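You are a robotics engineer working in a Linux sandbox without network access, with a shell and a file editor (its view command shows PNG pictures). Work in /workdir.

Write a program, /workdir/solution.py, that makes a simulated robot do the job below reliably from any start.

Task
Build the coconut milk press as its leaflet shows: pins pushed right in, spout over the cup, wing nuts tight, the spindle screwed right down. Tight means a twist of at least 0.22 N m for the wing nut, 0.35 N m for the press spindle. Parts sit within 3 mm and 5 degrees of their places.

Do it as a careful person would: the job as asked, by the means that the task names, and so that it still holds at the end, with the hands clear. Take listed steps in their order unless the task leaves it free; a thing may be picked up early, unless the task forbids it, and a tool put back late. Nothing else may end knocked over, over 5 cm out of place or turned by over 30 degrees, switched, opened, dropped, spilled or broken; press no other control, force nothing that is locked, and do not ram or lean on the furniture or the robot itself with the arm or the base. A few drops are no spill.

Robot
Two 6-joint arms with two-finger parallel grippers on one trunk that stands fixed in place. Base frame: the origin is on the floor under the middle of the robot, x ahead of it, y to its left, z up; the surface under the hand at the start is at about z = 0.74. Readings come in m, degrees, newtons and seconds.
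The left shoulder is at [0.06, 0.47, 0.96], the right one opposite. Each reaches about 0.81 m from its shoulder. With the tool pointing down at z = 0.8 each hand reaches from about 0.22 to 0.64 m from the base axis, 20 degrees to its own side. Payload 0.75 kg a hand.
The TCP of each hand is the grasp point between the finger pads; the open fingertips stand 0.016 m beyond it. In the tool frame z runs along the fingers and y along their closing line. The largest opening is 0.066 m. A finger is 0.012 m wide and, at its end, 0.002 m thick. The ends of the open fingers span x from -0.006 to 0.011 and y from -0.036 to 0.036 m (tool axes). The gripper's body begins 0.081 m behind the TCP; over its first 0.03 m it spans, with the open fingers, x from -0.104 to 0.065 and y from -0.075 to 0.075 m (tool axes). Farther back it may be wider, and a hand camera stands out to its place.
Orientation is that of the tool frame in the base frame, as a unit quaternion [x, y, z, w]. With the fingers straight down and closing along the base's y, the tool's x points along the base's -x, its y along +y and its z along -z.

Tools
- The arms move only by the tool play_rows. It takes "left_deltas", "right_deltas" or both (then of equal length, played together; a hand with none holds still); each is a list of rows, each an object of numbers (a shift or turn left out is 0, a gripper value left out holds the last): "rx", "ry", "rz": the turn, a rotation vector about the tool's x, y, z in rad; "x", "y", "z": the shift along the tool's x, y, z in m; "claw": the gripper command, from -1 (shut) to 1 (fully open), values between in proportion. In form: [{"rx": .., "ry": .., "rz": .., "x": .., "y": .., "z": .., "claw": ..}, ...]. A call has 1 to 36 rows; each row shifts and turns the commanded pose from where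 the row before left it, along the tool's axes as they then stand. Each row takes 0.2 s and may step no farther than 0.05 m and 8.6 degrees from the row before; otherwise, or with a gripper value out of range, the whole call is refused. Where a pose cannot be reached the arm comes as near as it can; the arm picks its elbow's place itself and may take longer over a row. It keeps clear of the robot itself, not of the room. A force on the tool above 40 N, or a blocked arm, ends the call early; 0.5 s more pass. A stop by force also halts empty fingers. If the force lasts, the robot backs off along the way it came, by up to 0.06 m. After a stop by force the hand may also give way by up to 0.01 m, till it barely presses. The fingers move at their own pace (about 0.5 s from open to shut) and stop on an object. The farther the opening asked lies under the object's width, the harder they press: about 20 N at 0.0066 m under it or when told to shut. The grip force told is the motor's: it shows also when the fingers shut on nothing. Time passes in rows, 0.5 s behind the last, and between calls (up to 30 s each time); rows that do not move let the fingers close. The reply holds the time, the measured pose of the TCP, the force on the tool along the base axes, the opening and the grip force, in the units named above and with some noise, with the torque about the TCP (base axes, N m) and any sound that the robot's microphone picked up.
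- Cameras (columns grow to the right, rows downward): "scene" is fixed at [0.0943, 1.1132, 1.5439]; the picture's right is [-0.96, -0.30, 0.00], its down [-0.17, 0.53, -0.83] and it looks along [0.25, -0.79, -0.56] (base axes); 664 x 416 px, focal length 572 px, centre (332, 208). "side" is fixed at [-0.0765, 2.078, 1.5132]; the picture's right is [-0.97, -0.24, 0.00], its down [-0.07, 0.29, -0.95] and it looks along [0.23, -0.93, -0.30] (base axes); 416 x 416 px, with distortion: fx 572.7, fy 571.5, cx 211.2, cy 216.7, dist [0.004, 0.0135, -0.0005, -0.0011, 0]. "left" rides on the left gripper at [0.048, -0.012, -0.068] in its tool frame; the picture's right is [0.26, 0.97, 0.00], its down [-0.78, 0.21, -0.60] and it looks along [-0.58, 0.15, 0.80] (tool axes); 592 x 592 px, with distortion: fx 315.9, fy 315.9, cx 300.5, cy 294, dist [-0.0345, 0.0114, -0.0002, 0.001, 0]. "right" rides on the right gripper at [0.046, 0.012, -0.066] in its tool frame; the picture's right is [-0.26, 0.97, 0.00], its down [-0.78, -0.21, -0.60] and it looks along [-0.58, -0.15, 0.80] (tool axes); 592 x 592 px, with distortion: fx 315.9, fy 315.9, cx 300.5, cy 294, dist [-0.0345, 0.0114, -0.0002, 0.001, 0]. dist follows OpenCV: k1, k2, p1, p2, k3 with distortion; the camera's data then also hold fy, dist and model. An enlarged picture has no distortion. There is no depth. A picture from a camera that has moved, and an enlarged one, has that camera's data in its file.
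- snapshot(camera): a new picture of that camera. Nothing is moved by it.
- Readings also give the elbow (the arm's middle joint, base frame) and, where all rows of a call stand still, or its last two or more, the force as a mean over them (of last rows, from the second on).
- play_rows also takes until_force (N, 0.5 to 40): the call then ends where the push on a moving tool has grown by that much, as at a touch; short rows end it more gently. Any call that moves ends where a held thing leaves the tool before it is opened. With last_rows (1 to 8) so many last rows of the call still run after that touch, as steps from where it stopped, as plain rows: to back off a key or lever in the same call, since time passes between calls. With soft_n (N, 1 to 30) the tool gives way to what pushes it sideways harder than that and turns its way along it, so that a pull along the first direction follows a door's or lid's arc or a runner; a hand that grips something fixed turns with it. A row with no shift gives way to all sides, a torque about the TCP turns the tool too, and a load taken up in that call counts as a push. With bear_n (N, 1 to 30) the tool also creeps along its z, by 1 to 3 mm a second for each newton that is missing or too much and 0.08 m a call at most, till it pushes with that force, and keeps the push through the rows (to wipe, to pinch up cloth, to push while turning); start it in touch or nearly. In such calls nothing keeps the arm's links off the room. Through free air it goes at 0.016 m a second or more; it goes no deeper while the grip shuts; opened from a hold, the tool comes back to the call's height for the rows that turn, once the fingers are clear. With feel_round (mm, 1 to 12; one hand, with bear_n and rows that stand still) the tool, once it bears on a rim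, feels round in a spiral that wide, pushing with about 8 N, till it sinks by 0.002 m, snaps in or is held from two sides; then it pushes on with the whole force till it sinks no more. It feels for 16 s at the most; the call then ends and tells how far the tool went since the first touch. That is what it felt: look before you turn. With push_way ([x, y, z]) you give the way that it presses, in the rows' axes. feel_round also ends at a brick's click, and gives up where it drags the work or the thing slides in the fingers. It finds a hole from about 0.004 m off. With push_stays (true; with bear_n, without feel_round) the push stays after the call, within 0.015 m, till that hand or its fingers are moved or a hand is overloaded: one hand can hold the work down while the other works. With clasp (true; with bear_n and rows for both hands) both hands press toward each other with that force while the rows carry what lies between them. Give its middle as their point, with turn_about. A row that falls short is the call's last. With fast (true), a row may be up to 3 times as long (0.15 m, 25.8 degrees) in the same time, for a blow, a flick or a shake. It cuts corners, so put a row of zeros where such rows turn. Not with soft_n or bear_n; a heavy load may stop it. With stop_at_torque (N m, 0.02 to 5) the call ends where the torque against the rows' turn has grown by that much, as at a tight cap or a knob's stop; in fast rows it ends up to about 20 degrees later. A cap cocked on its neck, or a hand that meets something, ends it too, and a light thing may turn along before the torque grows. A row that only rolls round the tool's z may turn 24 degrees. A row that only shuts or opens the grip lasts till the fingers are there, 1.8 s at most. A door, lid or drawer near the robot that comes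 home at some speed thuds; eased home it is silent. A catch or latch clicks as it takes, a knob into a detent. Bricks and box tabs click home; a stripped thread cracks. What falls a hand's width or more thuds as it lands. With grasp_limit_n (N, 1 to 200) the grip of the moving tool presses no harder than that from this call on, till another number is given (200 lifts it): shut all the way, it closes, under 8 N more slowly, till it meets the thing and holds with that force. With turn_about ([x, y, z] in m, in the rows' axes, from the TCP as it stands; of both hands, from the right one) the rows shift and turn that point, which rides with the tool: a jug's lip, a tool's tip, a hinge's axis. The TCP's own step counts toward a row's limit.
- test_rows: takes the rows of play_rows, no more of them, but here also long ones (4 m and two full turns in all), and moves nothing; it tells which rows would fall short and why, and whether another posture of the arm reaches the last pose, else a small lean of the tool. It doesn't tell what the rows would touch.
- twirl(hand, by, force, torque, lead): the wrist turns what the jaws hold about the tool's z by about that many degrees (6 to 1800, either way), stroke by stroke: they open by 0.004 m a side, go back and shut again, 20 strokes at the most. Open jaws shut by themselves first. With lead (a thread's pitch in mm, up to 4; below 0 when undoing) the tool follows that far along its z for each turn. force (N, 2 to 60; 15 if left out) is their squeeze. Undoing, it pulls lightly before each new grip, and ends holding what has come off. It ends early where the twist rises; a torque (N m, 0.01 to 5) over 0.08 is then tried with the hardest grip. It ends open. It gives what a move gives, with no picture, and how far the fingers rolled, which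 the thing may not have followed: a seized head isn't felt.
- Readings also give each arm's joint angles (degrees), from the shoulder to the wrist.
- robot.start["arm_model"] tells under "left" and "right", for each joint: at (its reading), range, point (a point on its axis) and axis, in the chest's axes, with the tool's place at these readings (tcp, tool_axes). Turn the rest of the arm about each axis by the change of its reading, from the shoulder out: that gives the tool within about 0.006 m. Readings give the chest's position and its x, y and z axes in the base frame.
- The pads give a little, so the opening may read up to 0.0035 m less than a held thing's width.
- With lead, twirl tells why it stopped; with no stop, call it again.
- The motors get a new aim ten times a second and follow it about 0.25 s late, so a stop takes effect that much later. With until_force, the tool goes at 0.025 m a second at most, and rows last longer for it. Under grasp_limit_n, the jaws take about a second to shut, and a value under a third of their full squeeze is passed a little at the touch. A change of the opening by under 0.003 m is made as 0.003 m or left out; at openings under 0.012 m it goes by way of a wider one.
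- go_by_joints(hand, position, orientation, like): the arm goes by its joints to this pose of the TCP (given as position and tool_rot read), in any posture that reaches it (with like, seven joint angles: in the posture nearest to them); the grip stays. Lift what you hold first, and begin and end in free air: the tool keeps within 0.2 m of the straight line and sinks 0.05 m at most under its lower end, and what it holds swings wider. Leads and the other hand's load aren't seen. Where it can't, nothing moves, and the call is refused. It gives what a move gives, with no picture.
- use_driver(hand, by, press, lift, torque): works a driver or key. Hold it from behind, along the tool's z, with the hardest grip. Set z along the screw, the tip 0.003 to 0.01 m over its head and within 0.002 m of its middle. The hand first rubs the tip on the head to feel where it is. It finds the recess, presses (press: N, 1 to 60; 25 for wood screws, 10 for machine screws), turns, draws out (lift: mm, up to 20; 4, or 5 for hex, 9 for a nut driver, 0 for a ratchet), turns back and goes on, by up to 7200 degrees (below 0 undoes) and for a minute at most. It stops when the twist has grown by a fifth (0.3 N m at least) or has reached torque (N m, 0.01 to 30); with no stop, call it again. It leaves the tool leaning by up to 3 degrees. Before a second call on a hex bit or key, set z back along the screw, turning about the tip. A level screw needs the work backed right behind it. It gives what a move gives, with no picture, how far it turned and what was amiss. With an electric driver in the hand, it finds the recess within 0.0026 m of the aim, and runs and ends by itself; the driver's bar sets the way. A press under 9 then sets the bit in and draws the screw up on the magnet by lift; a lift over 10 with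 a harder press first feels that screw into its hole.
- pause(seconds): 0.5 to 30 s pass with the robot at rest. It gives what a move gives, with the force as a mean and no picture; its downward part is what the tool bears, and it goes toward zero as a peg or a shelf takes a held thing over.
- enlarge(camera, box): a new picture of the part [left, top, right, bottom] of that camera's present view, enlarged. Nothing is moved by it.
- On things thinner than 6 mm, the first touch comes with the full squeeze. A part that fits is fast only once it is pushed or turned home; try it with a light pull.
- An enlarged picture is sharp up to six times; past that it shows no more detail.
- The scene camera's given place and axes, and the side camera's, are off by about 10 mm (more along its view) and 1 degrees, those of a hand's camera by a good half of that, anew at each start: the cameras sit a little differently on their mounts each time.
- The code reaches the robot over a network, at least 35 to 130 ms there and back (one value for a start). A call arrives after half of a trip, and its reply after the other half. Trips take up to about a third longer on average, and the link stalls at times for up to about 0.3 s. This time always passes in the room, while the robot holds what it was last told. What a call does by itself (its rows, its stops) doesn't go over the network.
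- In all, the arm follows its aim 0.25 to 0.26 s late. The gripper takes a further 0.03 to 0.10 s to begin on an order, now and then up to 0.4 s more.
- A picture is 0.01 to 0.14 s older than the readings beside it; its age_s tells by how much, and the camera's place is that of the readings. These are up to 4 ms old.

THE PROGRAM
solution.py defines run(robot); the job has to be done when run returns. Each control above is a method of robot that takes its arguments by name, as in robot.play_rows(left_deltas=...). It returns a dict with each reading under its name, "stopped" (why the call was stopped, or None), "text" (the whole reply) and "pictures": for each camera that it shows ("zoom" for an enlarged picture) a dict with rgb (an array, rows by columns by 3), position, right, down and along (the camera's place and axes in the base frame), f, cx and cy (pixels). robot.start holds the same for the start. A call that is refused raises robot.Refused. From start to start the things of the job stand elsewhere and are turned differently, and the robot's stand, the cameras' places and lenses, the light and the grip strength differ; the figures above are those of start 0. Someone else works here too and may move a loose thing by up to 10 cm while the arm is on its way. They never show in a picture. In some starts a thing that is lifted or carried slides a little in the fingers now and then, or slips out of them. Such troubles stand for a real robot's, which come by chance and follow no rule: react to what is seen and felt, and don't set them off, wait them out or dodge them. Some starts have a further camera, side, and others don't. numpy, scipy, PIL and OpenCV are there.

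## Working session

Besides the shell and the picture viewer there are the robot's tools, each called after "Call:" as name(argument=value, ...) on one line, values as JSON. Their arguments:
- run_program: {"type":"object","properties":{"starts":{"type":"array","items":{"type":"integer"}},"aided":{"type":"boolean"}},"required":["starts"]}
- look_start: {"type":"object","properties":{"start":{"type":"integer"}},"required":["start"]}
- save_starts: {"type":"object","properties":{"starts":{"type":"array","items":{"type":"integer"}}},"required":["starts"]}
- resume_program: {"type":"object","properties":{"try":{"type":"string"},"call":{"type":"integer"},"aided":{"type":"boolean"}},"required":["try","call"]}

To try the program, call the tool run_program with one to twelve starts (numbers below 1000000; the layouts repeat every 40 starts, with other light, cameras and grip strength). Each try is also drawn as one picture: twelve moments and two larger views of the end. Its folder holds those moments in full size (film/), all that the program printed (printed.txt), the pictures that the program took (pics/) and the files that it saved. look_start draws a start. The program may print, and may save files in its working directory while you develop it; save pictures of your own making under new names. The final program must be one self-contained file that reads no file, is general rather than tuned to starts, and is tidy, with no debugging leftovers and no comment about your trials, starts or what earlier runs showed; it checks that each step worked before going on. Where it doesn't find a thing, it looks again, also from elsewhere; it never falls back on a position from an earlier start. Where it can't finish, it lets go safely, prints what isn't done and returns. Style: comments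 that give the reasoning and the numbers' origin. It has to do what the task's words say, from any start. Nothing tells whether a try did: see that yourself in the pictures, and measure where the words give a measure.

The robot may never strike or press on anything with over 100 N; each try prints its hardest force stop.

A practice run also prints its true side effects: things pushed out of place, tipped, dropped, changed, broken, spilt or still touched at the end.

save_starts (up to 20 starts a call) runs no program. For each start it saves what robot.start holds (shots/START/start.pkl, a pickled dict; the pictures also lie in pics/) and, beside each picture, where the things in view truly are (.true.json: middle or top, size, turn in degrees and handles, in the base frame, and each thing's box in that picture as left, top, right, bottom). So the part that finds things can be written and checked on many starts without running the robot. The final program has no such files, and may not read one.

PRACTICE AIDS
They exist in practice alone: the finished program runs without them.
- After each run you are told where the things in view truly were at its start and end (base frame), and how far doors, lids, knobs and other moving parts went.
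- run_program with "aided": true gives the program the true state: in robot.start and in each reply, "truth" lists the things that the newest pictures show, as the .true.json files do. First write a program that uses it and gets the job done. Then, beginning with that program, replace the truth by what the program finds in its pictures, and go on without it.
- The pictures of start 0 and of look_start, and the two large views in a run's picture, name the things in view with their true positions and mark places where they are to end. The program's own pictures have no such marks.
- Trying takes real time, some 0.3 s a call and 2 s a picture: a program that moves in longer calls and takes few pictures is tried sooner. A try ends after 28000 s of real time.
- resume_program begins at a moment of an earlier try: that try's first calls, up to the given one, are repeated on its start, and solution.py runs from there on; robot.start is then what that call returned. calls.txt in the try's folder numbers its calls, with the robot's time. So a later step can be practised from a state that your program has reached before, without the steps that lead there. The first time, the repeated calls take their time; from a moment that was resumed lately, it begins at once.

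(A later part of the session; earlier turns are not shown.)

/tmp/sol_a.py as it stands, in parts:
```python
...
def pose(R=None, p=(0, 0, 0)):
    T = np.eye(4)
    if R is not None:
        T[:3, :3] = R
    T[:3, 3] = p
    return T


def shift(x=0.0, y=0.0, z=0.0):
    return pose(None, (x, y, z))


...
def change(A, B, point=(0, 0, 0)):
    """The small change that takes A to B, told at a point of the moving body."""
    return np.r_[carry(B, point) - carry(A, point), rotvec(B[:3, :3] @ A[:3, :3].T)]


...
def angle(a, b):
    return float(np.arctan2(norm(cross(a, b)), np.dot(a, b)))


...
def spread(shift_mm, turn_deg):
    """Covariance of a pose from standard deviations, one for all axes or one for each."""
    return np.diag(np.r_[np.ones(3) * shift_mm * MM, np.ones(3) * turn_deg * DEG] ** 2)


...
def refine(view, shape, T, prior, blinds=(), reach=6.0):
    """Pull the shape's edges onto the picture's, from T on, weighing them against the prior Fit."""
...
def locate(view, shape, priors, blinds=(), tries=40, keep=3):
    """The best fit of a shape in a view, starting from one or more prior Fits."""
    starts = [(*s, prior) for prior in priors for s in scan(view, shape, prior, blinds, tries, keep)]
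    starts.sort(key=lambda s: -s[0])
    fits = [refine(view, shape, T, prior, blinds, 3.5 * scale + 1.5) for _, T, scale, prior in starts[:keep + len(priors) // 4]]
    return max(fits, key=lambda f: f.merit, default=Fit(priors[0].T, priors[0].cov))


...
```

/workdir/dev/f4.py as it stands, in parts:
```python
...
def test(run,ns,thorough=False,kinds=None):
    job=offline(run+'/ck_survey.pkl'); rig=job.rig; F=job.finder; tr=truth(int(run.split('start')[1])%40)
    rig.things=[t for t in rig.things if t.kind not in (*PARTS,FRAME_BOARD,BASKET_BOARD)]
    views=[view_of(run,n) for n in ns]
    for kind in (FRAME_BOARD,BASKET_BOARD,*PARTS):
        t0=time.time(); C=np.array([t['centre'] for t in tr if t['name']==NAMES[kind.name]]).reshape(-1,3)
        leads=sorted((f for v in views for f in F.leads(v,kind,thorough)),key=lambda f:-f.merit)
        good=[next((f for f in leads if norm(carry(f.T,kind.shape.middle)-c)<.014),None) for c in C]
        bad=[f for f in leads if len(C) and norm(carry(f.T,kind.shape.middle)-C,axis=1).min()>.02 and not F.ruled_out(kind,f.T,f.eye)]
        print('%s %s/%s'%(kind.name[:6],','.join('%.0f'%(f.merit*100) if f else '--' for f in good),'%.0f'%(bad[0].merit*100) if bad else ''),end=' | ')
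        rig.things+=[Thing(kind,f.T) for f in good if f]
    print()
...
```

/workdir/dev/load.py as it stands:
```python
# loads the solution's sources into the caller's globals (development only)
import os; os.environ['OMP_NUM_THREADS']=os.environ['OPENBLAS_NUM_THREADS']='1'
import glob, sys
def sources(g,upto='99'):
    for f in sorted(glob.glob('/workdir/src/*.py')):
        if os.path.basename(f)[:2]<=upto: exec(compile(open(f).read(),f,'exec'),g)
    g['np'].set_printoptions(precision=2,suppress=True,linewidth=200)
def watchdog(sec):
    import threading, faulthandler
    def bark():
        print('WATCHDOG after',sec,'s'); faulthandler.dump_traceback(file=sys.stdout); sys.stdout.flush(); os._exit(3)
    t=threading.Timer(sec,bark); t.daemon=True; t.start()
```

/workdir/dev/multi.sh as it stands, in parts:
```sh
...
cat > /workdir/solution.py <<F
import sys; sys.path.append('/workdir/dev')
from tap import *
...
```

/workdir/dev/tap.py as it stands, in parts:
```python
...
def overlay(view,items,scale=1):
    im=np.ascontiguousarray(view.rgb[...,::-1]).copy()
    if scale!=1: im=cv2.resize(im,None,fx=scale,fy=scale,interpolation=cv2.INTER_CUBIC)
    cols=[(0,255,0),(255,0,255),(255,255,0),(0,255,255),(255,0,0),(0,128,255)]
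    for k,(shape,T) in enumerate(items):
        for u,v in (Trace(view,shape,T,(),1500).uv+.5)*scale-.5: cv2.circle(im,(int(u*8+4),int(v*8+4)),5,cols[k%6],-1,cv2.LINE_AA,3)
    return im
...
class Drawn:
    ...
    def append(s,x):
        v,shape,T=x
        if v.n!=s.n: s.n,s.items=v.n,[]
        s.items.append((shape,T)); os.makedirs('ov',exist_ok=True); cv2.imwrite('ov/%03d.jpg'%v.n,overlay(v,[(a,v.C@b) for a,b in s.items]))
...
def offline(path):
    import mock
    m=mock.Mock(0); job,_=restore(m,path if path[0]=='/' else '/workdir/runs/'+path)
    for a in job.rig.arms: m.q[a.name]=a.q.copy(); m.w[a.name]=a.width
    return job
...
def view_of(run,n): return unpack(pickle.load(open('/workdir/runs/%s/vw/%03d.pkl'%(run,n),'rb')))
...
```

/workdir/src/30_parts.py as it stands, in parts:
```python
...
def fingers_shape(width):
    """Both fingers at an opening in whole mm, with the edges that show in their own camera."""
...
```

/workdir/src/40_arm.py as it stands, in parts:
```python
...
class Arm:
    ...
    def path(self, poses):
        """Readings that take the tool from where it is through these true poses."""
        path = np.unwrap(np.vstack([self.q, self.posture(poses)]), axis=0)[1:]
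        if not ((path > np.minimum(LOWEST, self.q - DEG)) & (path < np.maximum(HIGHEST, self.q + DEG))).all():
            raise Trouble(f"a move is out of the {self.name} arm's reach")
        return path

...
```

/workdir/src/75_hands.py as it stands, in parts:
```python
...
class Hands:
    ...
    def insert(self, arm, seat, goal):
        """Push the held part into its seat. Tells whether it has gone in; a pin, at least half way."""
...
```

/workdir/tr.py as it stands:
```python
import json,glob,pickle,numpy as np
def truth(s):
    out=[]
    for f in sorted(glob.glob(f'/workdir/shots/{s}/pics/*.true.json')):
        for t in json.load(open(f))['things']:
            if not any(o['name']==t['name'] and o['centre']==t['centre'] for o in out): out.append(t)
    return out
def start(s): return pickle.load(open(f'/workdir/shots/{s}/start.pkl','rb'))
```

```bash
cd /workdir; export OMP_NUM_THREADS=1 OPENBLAS_NUM_THREADS=1; grep -n "def fingers_shape" -A22 src/30_parts.py; cat > /tmp/a.py <<'E'
import sys,glob; sys.path.insert(0,'/workdir/dev')
from tap import *
np.set_printoptions(precision=2,suppress=True,linewidth=150)
ims=[]
for run in sorted(glob.glob('/workdir/runs/04[03]_start*')):
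    run=run.split('/')[-1]
    try: job=offline(run+'/ck_survey.pkl')
    except Exception as e: print(run,e); continue
    for n,a in enumerate(job.rig.arms):
        v=view_of(run,n); v.C,v.blinds=a.told_mount,[]
        prior, fingers = Fit(np.eye(4), spread(6, 0.6)), fingers_shape(66)
        fit = refine(v, fingers, locate(v, fingers, [prior], tries=150, keep=6).T, prior, reach=8)
        print(run,a.name,'%.2f'%fit.score,change(a.told_mount,inv(fit.T)@a.told_mount)/np.repeat([MM,DEG],3), change(a.told_mount,a.mount)/np.repeat([MM,DEG],3))
        if fit.score<0.62: ims.append(overlay(v,[(fingers,np.eye(4)),(fingers,fit.T)]))
cv2.imwrite('/workdir/v/r2.png',np.hstack(ims[:2]))
E
python /tmp/a.py
```

```text
171:def fingers_shape(width):
172-    """Both fingers at an opening in whole mm, with the edges that show in their own camera."""
173-    s = Shape(1.5)
174-    for side in (1, -1):
175-        def corner(i, j, depth):
176-            section = finger_section(depth, width)
177-            return [section[i], side * section[j], TIP - depth]
178-
179-        def window(slope, depth):  # the three-cornered hole, on the inner face
180-            return [2.5 + slope * (depth - 17.5), side * finger_section(depth, width)[2], TIP - depth]
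181-
182-        for depths in ((0, 50), (50, 82)):
183-            s.hull([corner(i, j, d) for i in (0, 1) for j in (2, 3) for d in depths])
184-        s.round(10.7, width / 2 + 6, width / 2 + 25, shift(17, 0, -54) @ turn(X, -side * np.pi / 2), edges="")
185-        for i, j, depth in ((1, 3, 42), (0, 2, 60), (1, 2, 42), (0, 3, 50)):
186-            s.line(corner(i, j, 0), corner(i, j, depth))
187-        s.line(corner(0, 2, 0), corner(1, 2, 0))
188-        for slope, depth in ((0.19, 42), (-0.361, 60)):
189-            s.line(window(slope, 17.5), window(slope, depth))
190-    return s.finish()
191-
192-
193-def body_shape():
040_start32 left 0.74 [ 3.02  5.58 -1.06  0.02 -0.13 -0.44] [ 2.97  5.34 -1.16  0.2  -0.2  -0.39]
040_start32 right 0.78 [ -0.96  -4.45 -10.21   0.34   0.18  -0.23] [ -1.04  -4.35 -10.21   0.31   0.15  -0.26]
040_start33 left 0.82 [ 7.89 -2.07  2.28 -0.17  0.56  0.66] [ 7.6  -1.84  2.28 -0.11  0.56  0.64]
040_start33 right 0.70 [-1.76 -2.27  6.26 -0.    0.02  0.51] [-1.97 -2.29  6.47 -0.25  0.09  0.5 ]
040_start34 left 0.81 [ 2.9   1.79 -8.07 -0.26  0.01 -0.11] [ 3.01  1.79 -8.35 -0.18 -0.1  -0.13]
040_start34 right 0.83 [  9.18  -0.56 -16.85   0.39   0.48  -0.36] [  9.2   -0.54 -17.     0.45   0.47  -0.37]
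040_start35 left 0.85 [-3.6   1.93 -0.03 -0.16  0.26 -0.08] [-3.83  1.83 -0.19 -0.1   0.01 -0.03]
040_start35 right 0.88 [ 4.77 -0.79 -0.86  0.12  0.03 -0.32] [ 4.76 -0.67 -0.97  0.08 -0.23 -0.35]
040_start36 left 0.83 [ 2.68  7.36 -7.24 -0.52 -0.13 -0.46] [ 2.79  7.53 -7.29 -0.41 -0.26 -0.48]
040_start36 right 0.82 [ 5.02  0.81 -4.22  0.   -0.03 -0.4 ] [ 5.19  0.98 -4.09 -0.04 -0.06 -0.44]
040_start37 left 0.76 [-6.21  0.68  9.85  0.14  0.47  0.39] [-6.17  0.64  9.52  0.17  0.28  0.4 ]
040_start37 right 0.84 [ 10.96   1.53 -11.24  -0.12   0.45  -0.15] [ 10.99   1.71 -11.5   -0.18   0.35  -0.21]
040_start38 left 0.80 [ 5.05 -2.22 -4.51  0.68 -0.13 -0.14] [ 5.18 -2.31 -4.78  0.74 -0.27 -0.14]
040_start38 right 0.86 [ 12.87  -0.21 -13.14   0.26  -0.13   0.16] [ 12.97  -0.08 -13.27   0.29  -0.26   0.13]
040_start39 left 0.76 [ 6.82  1.26  0.6  -0.13  0.23  0.13] [ 6.76  1.21  0.5  -0.02 -0.03  0.14]
040_start39 right 0.76 [ 3.87  3.07 -4.79 -0.51  0.13  0.47] [ 3.86  3.03 -5.   -0.39  0.04  0.45]
040_start65 left 0.78 [-11.97   4.29   4.04  -0.1   -0.11  -1.04] [-11.74   4.36   3.85  -0.07  -0.23  -1.08]
040_start65 right 0.83 [  4.59   0.76 -10.89   0.     0.37  -0.26] [  4.39   0.6  -11.16  -0.05   0.32  -0.23]
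040_start70 left 0.78 [-1.99 -4.46  1.77 -0.14 -0.02  0.33] [-1.91 -4.42  1.48 -0.21 -0.17  0.32]
040_start70 right 0.78 [ 3.5  -5.36 -4.71  0.35 -0.03 -0.33] [ 3.5  -5.3  -4.82  0.36 -0.19 -0.34]
043_start40 left 0.81 [-6.6   1.89 -0.47  0.39  0.37  0.22] [-6.46  2.09 -0.73  0.45  0.14  0.17]
043_start40 right 0.80 [  7.93  -2.43 -12.42  -0.7    0.04   0.07] [  7.92  -2.36 -12.65  -0.81  -0.06   0.04]
043_start41 left 0.87 [ -4.98 -10.23  12.2    0.73   0.28   0.14] [ -4.82 -10.35  12.17   0.77   0.36   0.14]
043_start41 right 0.79 [ 0.51  4.07 -8.36  0.09 -0.13 -0.46] [ 0.5   3.95 -8.35  0.03 -0.11 -0.44]
043_start42 left 0.79 [-0.25 -3.07  0.02  0.29  0.08 -0.43] [-0.41 -3.03 -0.11  0.29 -0.06 -0.42]
043_start42 right 0.77 [ 4.38 -4.25 -4.76 -0.32  0.42 -0.56] [ 4.25 -4.14 -4.83 -0.34  0.41 -0.61]
043_start43 left 0.78 [-3.95 -6.5   7.33 -0.24  0.29  0.74] [-4.24 -6.34  7.21 -0.18  0.17  0.74]
043_start43 right 0.81 [ 2.19  0.9  -0.   -0.53  0.17 -0.71] [ 1.97  0.88  0.03 -0.61  0.07 -0.71]
043_start44 left 0.75 [ 3.    1.44  1.66 -0.12 -0.15  0.04] [ 2.77  1.75  1.75  0.11 -0.29 -0.05]
043_start44 right 0.82 [ 3.9  -3.3  -6.39  0.48  0.33  0.33] [ 4.02 -3.17 -6.31  0.43  0.3   0.31]
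043_start45 left 0.78 [-1.96 -1.17 -2.41  0.18  0.17 -0.  ] [-2.04 -1.16 -2.42  0.19 -0.    0.01]
043_start45 right 0.84 [-10.83  -0.15   1.27  -0.06   0.64  -0.31] [-10.92  -0.09   1.19  -0.19   0.47  -0.31]
043_start46 left 0.76 [ 1.83 -4.29  3.47 -0.05 -1.06 -0.2 ] [ 1.75 -4.07  3.64 -0.04 -1.15 -0.25]
043_start46 right 0.81 [ 0.94  0.71 -6.5  -0.23 -0.3   0.23] [ 1.11  0.88 -6.41 -0.29 -0.41  0.2 ]
043_start47 left 0.77 [ 4.32  3.6  -4.78  0.17  0.39 -0.36] [ 4.08  3.44 -4.88  0.25  0.26 -0.33]
043_start47 right 0.76 [ 6.85  1.25 -8.15  0.46  0.37 -0.14] [ 6.88  1.12 -8.46  0.51  0.26 -0.11]
043_start48 left 0.83 [-1.3  -2.64  1.4  -0.16 -0.04 -0.12] [-1.05 -2.79  1.23 -0.16 -0.09 -0.1 ]
043_start48 right 0.43 [ 6.89 -6.59 -5.98 -0.37  0.14  0.21] [ 0.47 -0.39  0.04  0.23  0.4   0.13]
043_start49 left 0.76 [-2.93 -0.05  0.1   0.24  0.03 -0.15] [-2.89 -0.06 -0.27  0.3  -0.03 -0.16]
043_start49 right 0.80 [ 3.04  7.19  0.15  0.41  0.49 -0.22] [ 3.05  7.23  0.16  0.53  0.45 -0.24]
```

View /workdir/v/r2.png

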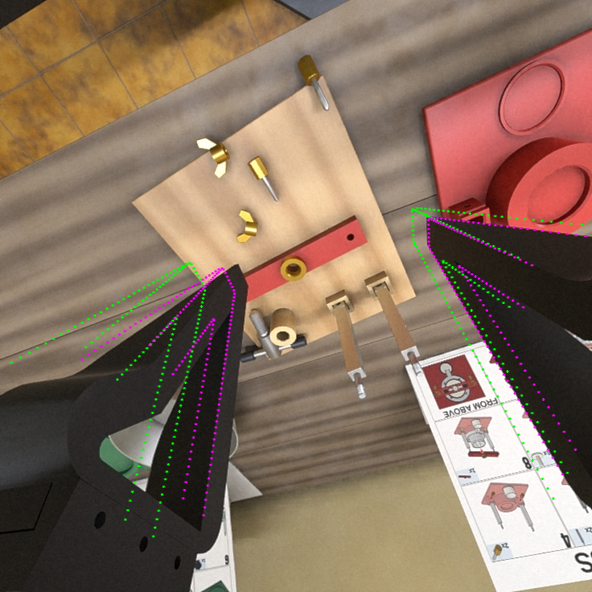

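```bash
cd /workdir; export OMP_NUM_THREADS=1 OPENBLAS_NUM_THREADS=1; cat > /tmp/a.py <<'E'
import sys,glob; sys.path.insert(0,'/workdir/dev')
from tap import *
np.set_printoptions(precision=2,suppress=True,linewidth=150)
def newfit(v,mount,fingers):
    along=mount[:3,2]
    priors=[Fit(shift(*(along*d*MM)),spread(6,0.6)) for d in (-24,-12,0,12,24)]
    fit=locate(v,fingers,priors,tries=150,keep=8)
    fit=locate(v,fingers,[Fit(fit.T,spread(5,0.6))],tries=150,keep=6)
    return refine(v,fingers,fit.T,Fit(np.eye(4),spread(8,0.6)),reach=8)
rng=np.random.default_rng(1); bad=0;N=0;t0=time.time()
for run in sorted(glob.glob('/workdir/runs/043_start*')):
    run=run.split('/')[-1]
    job=offline(run+'/ck_survey.pkl')
    for n,a in enumerate(job.rig.arms):
        v=view_of(run,n); v.C,v.blinds=a.told_mount,[]
        fingers=fingers_shape(66)
        fit=newfit(v,a.told_mount,fingers); true=inv(fit.T)@a.told_mount
        out=[]
        for k in range(4):
            m=true@pose(rot(rng.normal(size=3)*.6*DEG),rng.normal(size=3)*[6,6,13]*np.array(MM)); v.C=m
            f=newfit(v,m,fingers); e=change(true,inv(f.T)@m)/np.repeat([MM,DEG],3); out.append('%.2f/%.1f/%.1f'%(f.score,norm(e[:3]),norm(e[3:])))
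        print(run,a.name,'%.2f'%fit.score,change(a.told_mount,true)/np.repeat([MM,DEG],3),out)
print((time.time()-t0)/100)
E
python /tmp/a.py
```

```text
043_start40 left 0.81 [-6.61  1.89 -0.47  0.39  0.37  0.22] ['0.81/0.1/0.1', '0.81/0.0/0.0', '0.82/0.1/0.1', '0.81/0.1/0.1']
043_start40 right 0.80 [  7.93  -2.44 -12.43  -0.7    0.04   0.07] ['0.78/0.6/0.3', '0.79/0.5/0.3', '0.79/0.2/0.1', '0.80/0.1/0.0']
043_start41 left 0.87 [ -4.99 -10.24  12.21   0.73   0.27   0.13] ['0.87/0.1/0.1', '0.87/0.3/0.2', '0.87/0.1/0.1', '0.87/0.1/0.0']
043_start41 right 0.79 [ 0.51  4.06 -8.37  0.08 -0.13 -0.46] ['0.79/0.2/0.1', '0.79/0.0/0.0', '0.80/0.2/0.1', '0.80/0.2/0.1']
043_start42 left 0.79 [-0.25 -3.08  0.02  0.29  0.08 -0.44] ['0.78/0.1/0.0', '0.79/0.1/0.1', '0.79/0.2/0.1', '0.78/0.0/0.0']
043_start42 right 0.77 [ 4.38 -4.25 -4.76 -0.33  0.42 -0.56] ['0.76/0.4/0.3', '0.77/0.3/0.2', '0.76/0.2/0.1', '0.76/0.1/0.1']
043_start43 left 0.78 [-3.95 -6.51  7.34 -0.24  0.29  0.74] ['0.78/0.2/0.1', '0.78/0.1/0.1', '0.78/0.1/0.1', '0.78/0.0/0.0']
043_start43 right 0.81 [ 2.19  0.9  -0.   -0.53  0.17 -0.71] ['0.81/0.2/0.1', '0.81/0.3/0.2', '0.81/0.3/0.2', '0.80/0.2/0.1']
043_start44 left 0.75 [ 3.    1.44  1.66 -0.12 -0.15  0.04] ['0.74/0.5/0.3', '0.75/0.2/0.1', '0.75/0.1/0.1', '0.75/0.1/0.1']
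043_start44 right 0.82 [ 3.9  -3.3  -6.39  0.47  0.33  0.33] ['0.81/0.2/0.1', '0.81/0.2/0.1', '0.81/0.3/0.2', '0.81/0.2/0.1']
043_start45 left 0.78 [-1.97 -1.17 -2.41  0.18  0.17 -0.  ] ['0.78/0.1/0.0', '0.79/0.1/0.1', '0.78/0.2/0.1', '0.78/0.1/0.1']
043_start45 right 0.84 [-10.83  -0.14   1.28  -0.06   0.64  -0.31] ['0.84/0.1/0.1', '0.84/0.1/0.0', '0.84/0.2/0.1', '0.84/0.1/0.1']
043_start46 left 0.76 [ 1.83 -4.29  3.47 -0.05 -1.06 -0.2 ] ['0.76/0.4/0.3', '0.76/0.2/0.2', '0.76/0.3/0.2', '0.76/0.1/0.0']
043_start46 right 0.80 [ 0.94  0.7  -6.51 -0.23 -0.3   0.23] ['0.81/0.2/0.1', '0.81/0.3/0.2', '0.80/0.1/0.1', '0.81/0.1/0.1']
043_start47 left 0.77 [ 4.32  3.61 -4.79  0.17  0.39 -0.35] ['0.77/0.4/0.3', '0.77/0.1/0.1', '0.77/0.2/0.1', '0.77/0.2/0.2']
043_start47 right 0.76 [ 6.85  1.25 -8.16  0.46  0.37 -0.14] ['0.75/0.3/0.2', '0.76/0.4/0.2', '0.76/0.2/0.1', '0.76/0.0/0.0']
043_start48 left 0.83 [-1.31 -2.64  1.4  -0.15 -0.03 -0.12] ['0.83/0.1/0.1', '0.82/0.1/0.1', '0.82/0.1/0.0', '0.82/0.4/0.2']
043_start48 right 0.72 [ 11.27  -8.51 -14.43  -0.28   0.09   0.42] ['0.71/0.4/0.2', '0.72/0.3/0.2', '0.71/0.0/0.0', '0.72/0.3/0.2']
043_start49 left 0.76 [-2.93 -0.05  0.1   0.24  0.03 -0.15] ['0.75/0.2/0.1', '0.75/0.2/0.1', '0.76/0.1/0.1', '0.75/0.1/0.1']
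043_start49 right 0.80 [ 3.04  7.2   0.15  0.41  0.49 -0.22] ['0.79/0.3/0.2', '0.79/0.4/0.2', '0.80/0.1/0.0', '0.80/0.2/0.1']
0.21185292005538942
```

```bash
cd /workdir; dev/lg 043_start44 "## survey" "## cup" | tail -12; dev/lg 043_start44 "## basket" | head -120
```

```text
right score 0.74 [ 0.3 -1.81 -1.28 0.34 0.17 0.78]
left score 0.73 [-1.46 -0.45 -0.18 -0.55 0.26 -0.18]
tow 3.709982456856962 ('right', ([-0. , -0.04, 0.05]), ([0.39, 0.03]), (1.7903082098555463), [])
 v67 hover 0.84 [-0.95 -1.48 -0.5 0.13 -0.11 0.15]
 width 20.4 of 21.5 [-0.96 -0.54 -2.4 -0.18 0.22 0.54]
 pull 3/7 drag 7 stalls 0 [ 0.08 -1.23 -0.28] [14.68 17.89 -1.81] w 20.7
 pull 6/7 drag 7 stalls 0 [ 2. -0.58 -0.14] [14.66 17.86 -1.44] w 20.7
right score 0.79 [-1.03 -1.54 0.88 0.52 -0.22 1.72]
left score 0.77 [-1.11 1.95 1.03 -0.8 0.37 -0.23]
right score 0.78 [ 1.79 -0.61 0.11 0.35 -0.15 0.15]
tow 1.8924423275365503 None
== checkpoint tow call 291 t 503
## basket
basket plan inf False None 1.9s
Trouble: the basket isn't where it was seen.
basket 0.2s [(0.71, [541, 440, 782]), (0.29, [658, 491, 782]), (0.2, [604, 629, 774]), (0.13, [428, 443, 784])]
basket 0.2s [(0.68, [540, 439, 784]), (0.31, [658, 491, 783]), (0.17, [604, 629, 774])]
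 v122 close basket 0.82 [543.6 440.9 779.73] tilt 1
basket 0.8s [(0.57, [405, 566, 788]), (0.51, [711, 498, 787]), (0.47, [678, 500, 788]), (0.38, [486, 567, 787]), (0.38, [397, 498, 792])]
 v123 close basket 0.31 [420.94 560.41 792.21] tilt 74
 v124 close basket 0.28 [695.26 486.85 776.63] tilt 117
 v125 close basket 0.38 [691.25 491.1 788.56] tilt 70
basket 0.4s [(0.68, [542, 438, 783]), (0.51, [728, -83, 778]), (0.44, [723, -71, 780]), (0.38, [567, -380, 777]), (0.34, [555, -380, 775])]
 v128 close basket 0.36 [744.3 -76.72 790.95] tilt 29
basket 1.5s [(0.85, [543, 442, 782]), (0.3, [710, -73, 773]), (0.3, [709, -73, 773]), (0.28, [253, 64, 784]), (0.28, [415, -70, 783])]
basket 6.1s [(0.82, [423, -42, 789]), (0.74, [317, 579, 782]), (0.69, [241, -272, 788]), (0.69, [314, 579, 782]), (0.64, [492, -301, 794])]
 v137 close basket 0.38 [427.67 -40.47 785.11] tilt 98
 v138 close basket 0.24 [325.09 589.49 781.66] tilt 76
 v139 close basket 0.43 [ 243.69 -269.09 774.61] tilt 62
basket 7.8s [(0.8, [541, 444, 780]), (0.8, [541, 444, 780]), (0.79, [416, 111, 795]), (0.78, [416, 110, 794]), (0.74, [416, 119, 794])]
 v148 close basket 0.80 [542.99 444.25 778.74] tilt 1
basket plan inf False None 1.7s
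Trouble: the basket isn't where it was seen.
basket 0.2s [(0.8, [540, 441, 782]), (0.25, [482, 576, 781]), (0.17, [652, 629, 774]), (0.13, [447, 442, 783])]
 v150 close basket 0.87 [542.53 442. 778.95] tilt 1
basket 0.2s [(0.73, [538, 442, 781]), (0.73, [538, 442, 781]), (0.27, [768, 506, 776]), (0.26, [766, 506, 777]), (0.2, [598, 629, 775])]
 v152 close basket 0.83 [541.83 441.26 778.71] tilt 1
basket plan inf False None 1.9s
Trouble: the basket isn't where it was seen.
left score 0.66 [-0.04 0.97 -1.12 0.02 0.36 -0.38]
right score 0.64 [ 0.93 1.05 -1.07 0.6 -0.01 0.51]
left score 0.62 [-5.4 2.1 -0.59 -0.41 0.7 -0.23]
basket 0.2s [(0.78, [538, 444, 781]), (0.78, [538, 444, 781]), (0.78, [538, 444, 781]), (0.78, [538, 444, 781]), (0.21, [482, 583, 776])]
 v157 close basket 0.85 [542.38 443.69 779.09] tilt 1
basket plan inf False None 1.8s
Trouble: the basket isn't where it was seen.
basket 0.2s [(0.78, [540, 441, 782]), (0.17, [653, 629, 773]), (0.13, [441, 443, 784])]
 v159 close basket 0.79 [543.6 442.03 779.79] tilt 2
basket 0.2s [(0.71, [538, 442, 781]), (0.71, [538, 442, 781]), (0.26, [689, 489, 778]), (0.25, [768, 509, 778]), (0.2, [598, 629, 776])]
 v161 close basket 0.81 [541.97 442. 778.86] tilt 1
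basket plan inf False None 1.8s
Trouble: the basket isn't where it was seen.
basket 0.2s [(0.79, [540, 442, 782]), (0.25, [482, 576, 780]), (0.12, [440, 442, 783]), (0.11, [637, 635, 774])]
 v163 close basket 0.80 [543.58 441.81 779.86] tilt 2
basket 0.2s [(0.72, [538, 442, 781]), (0.72, [538, 442, 781]), (0.2, [695, 498, 771]), (0.19, [600, 630, 774]), (0.19, [599, 629, 775])]
 v165 close basket 0.80 [541.96 441.95 779.09] tilt 1
basket plan inf False None 1.8s
Trouble: the basket isn't where it was seen.
basket 0.2s [(0.28, [659, 490, 781]), (0.24, [482, 576, 781]), (0.18, [415, 491, 786]), (0.13, [644, 630, 775])]
basket 0.2s [(0.7, [540, 441, 783]), (0.28, [660, 490, 781]), (0.27, [661, 490, 780]), (0.18, [604, 630, 773])]
basket 0.8s [(0.59, [399, 566, 788]), (0.57, [710, 499, 789]), (0.44, [675, 500, 788]), (0.44, [486, 565, 788]), (0.37, [434, 450, 794])]
 v168 close basket 0.35 [392.11 565.45 784.21] tilt 108
 v169 close basket 0.40 [698.79 505.11 781.36] tilt 101
basket 0.4s [(0.72, [541, 444, 782]), (0.48, [728, -84, 778]), (0.46, [725, -86, 780]), (0.36, [568, -380, 777]), (0.31, [676, -113, 774])]
 v172 close basket 0.28 [716.43 -93.19 778.1 ] tilt 25
basket 1.6s [(0.91, [545, 442, 782]), (0.28, [242, -32, 788]), (0.27, [415, -70, 785]), (0.26, [708, -73, 773]), (0.26, [708, -74, 774])]
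basket 6.0s [(0.82, [423, -42, 790]), (0.69, [241, -272, 788]), (0.66, [497, -301, 794]), (0.61, [418, -48, 798]), (0.6, [418, -48, 798])]
 v181 close basket 0.39 [424.52 -41.86 791.68] tilt 84
 v182 close basket 0.48 [ 241.07 -275.55 779.71] tilt 72
 v183 close basket 0.31 [ 511.33 -286.45 791.15] tilt 111
basket 7.8s [(0.79, [543, 438, 780]), (0.79, [543, 438, 780]), (0.78, [543, 438, 780]), (0.69, [543, 438, 780]), (0.69, [543, 438, 780])]
 v192 close basket 0.91 [544.21 440.99 779.13] tilt 0
 v193 close basket 0.34 [431.65 -51.14 787.91] tilt 102
 v194 close basket 0.34 [ 443.62 -434.07 794.7 ] tilt 81
basket 0.5s [(0.73, [544, 439, 780]), (0.73, [544, 438, 780]), (0.38, [330, -28, 793]), (0.34, [265, -116, 785]), (0.31, [259, -110, 779])]
 v197 close basket 0.96 [544.54 442.63 779.15] tilt 1
basket 1.5s [(0.84, [543, 443, 782]), (0.56, [540, 434, 785]), (0.34, [428, -56, 784]), (0.3, [740, -96, 775]), (0.29, [411, -34, 790])]
basket 6.2s [(0.66, [497, -300, 794]), (0.59, [414, 98, 797]), (0.58, [439, -495, 783]), (0.57, [723, -103, 785]), (0.55, [420, -45, 795])]
 v206 close basket 0.29 [ 519.14 -289.54 782.67] tilt 69
 v207 close basket 0.38 [425.25 92.37 794.84] tilt 96
 v208 close basket 0.06 [ 436.13 -494.07 773.44] tilt 7
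basket 7.9s [(0.81, [543, 438, 780]), (0.81, [543, 438, 780]), (0.78, [543, 438, 780]), (0.72, [494, -67, 784]), (0.71, [543, 438, 780])]
 v217 close basket 0.90 [544.25 441.06 779.26] tilt 1
 v218 close basket 0.26 [492.02 -33.45 768.55] tilt 75
 v219 close basket 0.30 [431.74 -61.71 790.82] tilt 90
Giving up: no loose basket is to be seen.
Not done: basket, plunger, crosshead, left nut, right nut, spindle.
== cpu 183 s, mem 373 MB, robot 1360.2 s, wall 1398
== checkpoint end call 815 t 1398
```

```bash
cd /workdir; export OMP_NUM_THREADS=1 OPENBLAS_NUM_THREADS=1; cat > /tmp/a.py <<'E'
import sys,glob; sys.path.insert(0,'/workdir/dev')
from tap import *
np.set_printoptions(precision=1,suppress=True,linewidth=150)
job=offline('043_start44/ck_pan.pkl')
for t in job.rig.things: print(t.name,t.middle/MM,'%.0f'%(angle(t.T[:3,2],Z)/DEG),t.seat)
E
python /tmp/a.py; dev/lg 043_start44 "## survey" "## tow" | sed -n 11,60p; python -c "
import tr
for t in tr.truth(4): print(t['name'],t['centre'])" 2>&1 | tail -20
```

```text
robot's platform [-162.5    0.   420. ] 0 None
base [353.94  24.48 768.  ] 0 None
leaflet [771.75 197.78 872.5 ] 0 None
frame board [ 488.78 -213.6   765.  ] 0 None
basket board [461.32 364.45 744.  ] 0 None
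pan [372.84  25.39 801.55] 1 pan
crosshead [ 498.56 -213.59  761.54] 1 None
post [386.4 104.5 833.8] 0 left post
post [386.51 -55.5  833.8 ] 0 right post
basket [542.26 445.25 780.29] 0 None
cup [291.77  23.52 771.21] 1 cup
spindle [ 578.38 -268.46  790.55] 1 None
wing nut [ 340.76 -350.27  746.41] 90 None
wing nut [ 438.64 -330.49  754.06] 91 None
plunger [545.24 439.69 784.87] 178 None
pin [375.2  -55.45 767.35] 90 right pin
pin [374.49 104.05 766.91] 89 left pin
leaflet 1.1s [(0.81, [771, 197, 872]), (0.7, [770, 293, 872]), (0.65, [773, 110, 872]), (0.6, [777, 76, 872]), (0.55, [830, -186, 872])]
frame board 13.0s [(0.73, [489, -213, 765]), (0.73, [489, -213, 765]), (0.39, [394, -207, 765]), (0.34, [386, -234, 765]), (0.28, [383, -229, 765])]
 v15 close frame board 0.72 [ 488.78 -213.6 765. ] tilt 0
basket board 5.0s [(0.6, [461, 367, 744]), (0.42, [478, -490, 744]), (0.42, [472, -490, 744]), (0.41, [472, -489, 744]), (0.34, [535, -460, 744])]
 v16 close basket board 0.64 [461.32 364.45 744. ] tilt 0
pan 11.9s [(0.75, [351, 323, 758]), (0.75, [351, 323, 758]), (0.57, [362, 313, 758]), (0.38, [563, 453, 764]), (0.32, [643, -503, 761])]
 v17 close pan 0.80 [352.86 323.12 759.61] tilt 0
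crosshead 0.8s [(0.93, [499, -213, 761]), (0.77, [492, -203, 760]), (0.77, [492, -200, 761]), (0.62, [451, -6, 761]), (0.37, [739, -134, 767])]
 v18 close crosshead 0.94 [ 498.56 -213.59 761.54] tilt 1
post 0.2s [(0.82, [591, -184, 831]), (0.78, [585, -123, 829])]
 v19 close post 0.87 [ 587.05 -182.68 827.39] tilt 1
 v20 close post 0.95 [ 582.82 -122.9 829.08] tilt 1
basket 2.7s [(0.74, [543, 445, 777]), (0.74, [543, 445, 777]), (0.45, [507, 103, 791]), (0.45, [506, 103, 791]), (0.42, [497, 102, 790])]
 v21 close basket 0.76 [542.26 445.25 780.29] tilt 0
plunger 0.5s [(0.28, [425, -51, 778]), (0.26, [624, -579, 779]), (0.26, [610, -122, 787]), (0.25, [613, -191, 787]), (0.16, [547, 435, 794])]
cup 1.2s [(0.77, [451, 512, 761]), (0.77, [451, 512, 761]), (0.48, [418, 142, 773]), (0.48, [418, 142, 773]), (0.36, [668, -167, 761])]
 v22 close cup 0.88 [450.65 510.35 760.75] tilt 11
spindle 4.9s [(0.85, [577, -270, 791]), (0.85, [577, -270, 791]), (0.42, [271, -97, 756]), (0.36, [590, -312, 763]), (0.33, [656, -304, 765])]
 v23 close spindle 0.93 [ 578.38 -268.46 790.55] tilt 1
pin 0.5s [(0.72, [313, -103, 746]), (0.61, [366, -223, 756]), (0.59, [363, -211, 754]), (0.56, [311, -93, 749]), (0.36, [253, 72, 746])]
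 v24 close pin 0.81 [ 313.88 -107.07 751.25] tilt 90
 v25 close pin 0.80 [ 367.99 -226.42 756.66] tilt 91
wing nut 5.1s [(0.67, [338, -347, 748]), (0.67, [338, -347, 748]), (0.67, [338, -347, 748]), (0.62, [436, -329, 756]), (0.61, [435, -329, 756])]
 v26 close wing nut 0.86 [ 340.76 -350.27 746.41] tilt 90
 v27 close wing nut 0.75 [ 438.64 -330.49 754.06] tilt 91
plunger 1.6s [(0.34, [544, 451, 790]), (0.32, [731, -58, 784]), (0.32, [739, -55, 779]), (0.32, [596, -536, 781]), (0.32, [595, -531, 782])]
plunger 8.7s [(0.78, [533, 450, 788]), (0.78, [541, 446, 790]), (0.78, [541, 446, 790]), (0.51, [412, 105, 777]), (0.43, [643, -51, 765])]
 v36 close plunger 0.62 [545.24 439.69 784.87] tilt 178
 v37 close plunger 0.21 [415.06 91.54 789.46] tilt 6
== checkpoint survey call 79 t 172
press base [0.481, 0.071, 0.768]
white milk cup [0.457, 0.504, 0.764]
drip pan [0.359, 0.316, 0.763]
press basket [0.548, 0.438, 0.78]
press plunger [0.762, 0.365, 0.777]
press post [0.585, -0.128, 0.831]
locking pin [0.315, -0.108, 0.747]
press post [0.588, -0.188, 0.831]
locking pin [0.368, -0.228, 0.755]
press crosshead [0.5, -0.219, 0.761]
wing nut [0.34, -0.353, 0.749]
wing nut [0.437, -0.334, 0.756]
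press spindle [0.578, -0.274, 0.793]
press basket board [0.469, 0.358, 0.744]
press frame board [0.49, -0.219, 0.765]
```

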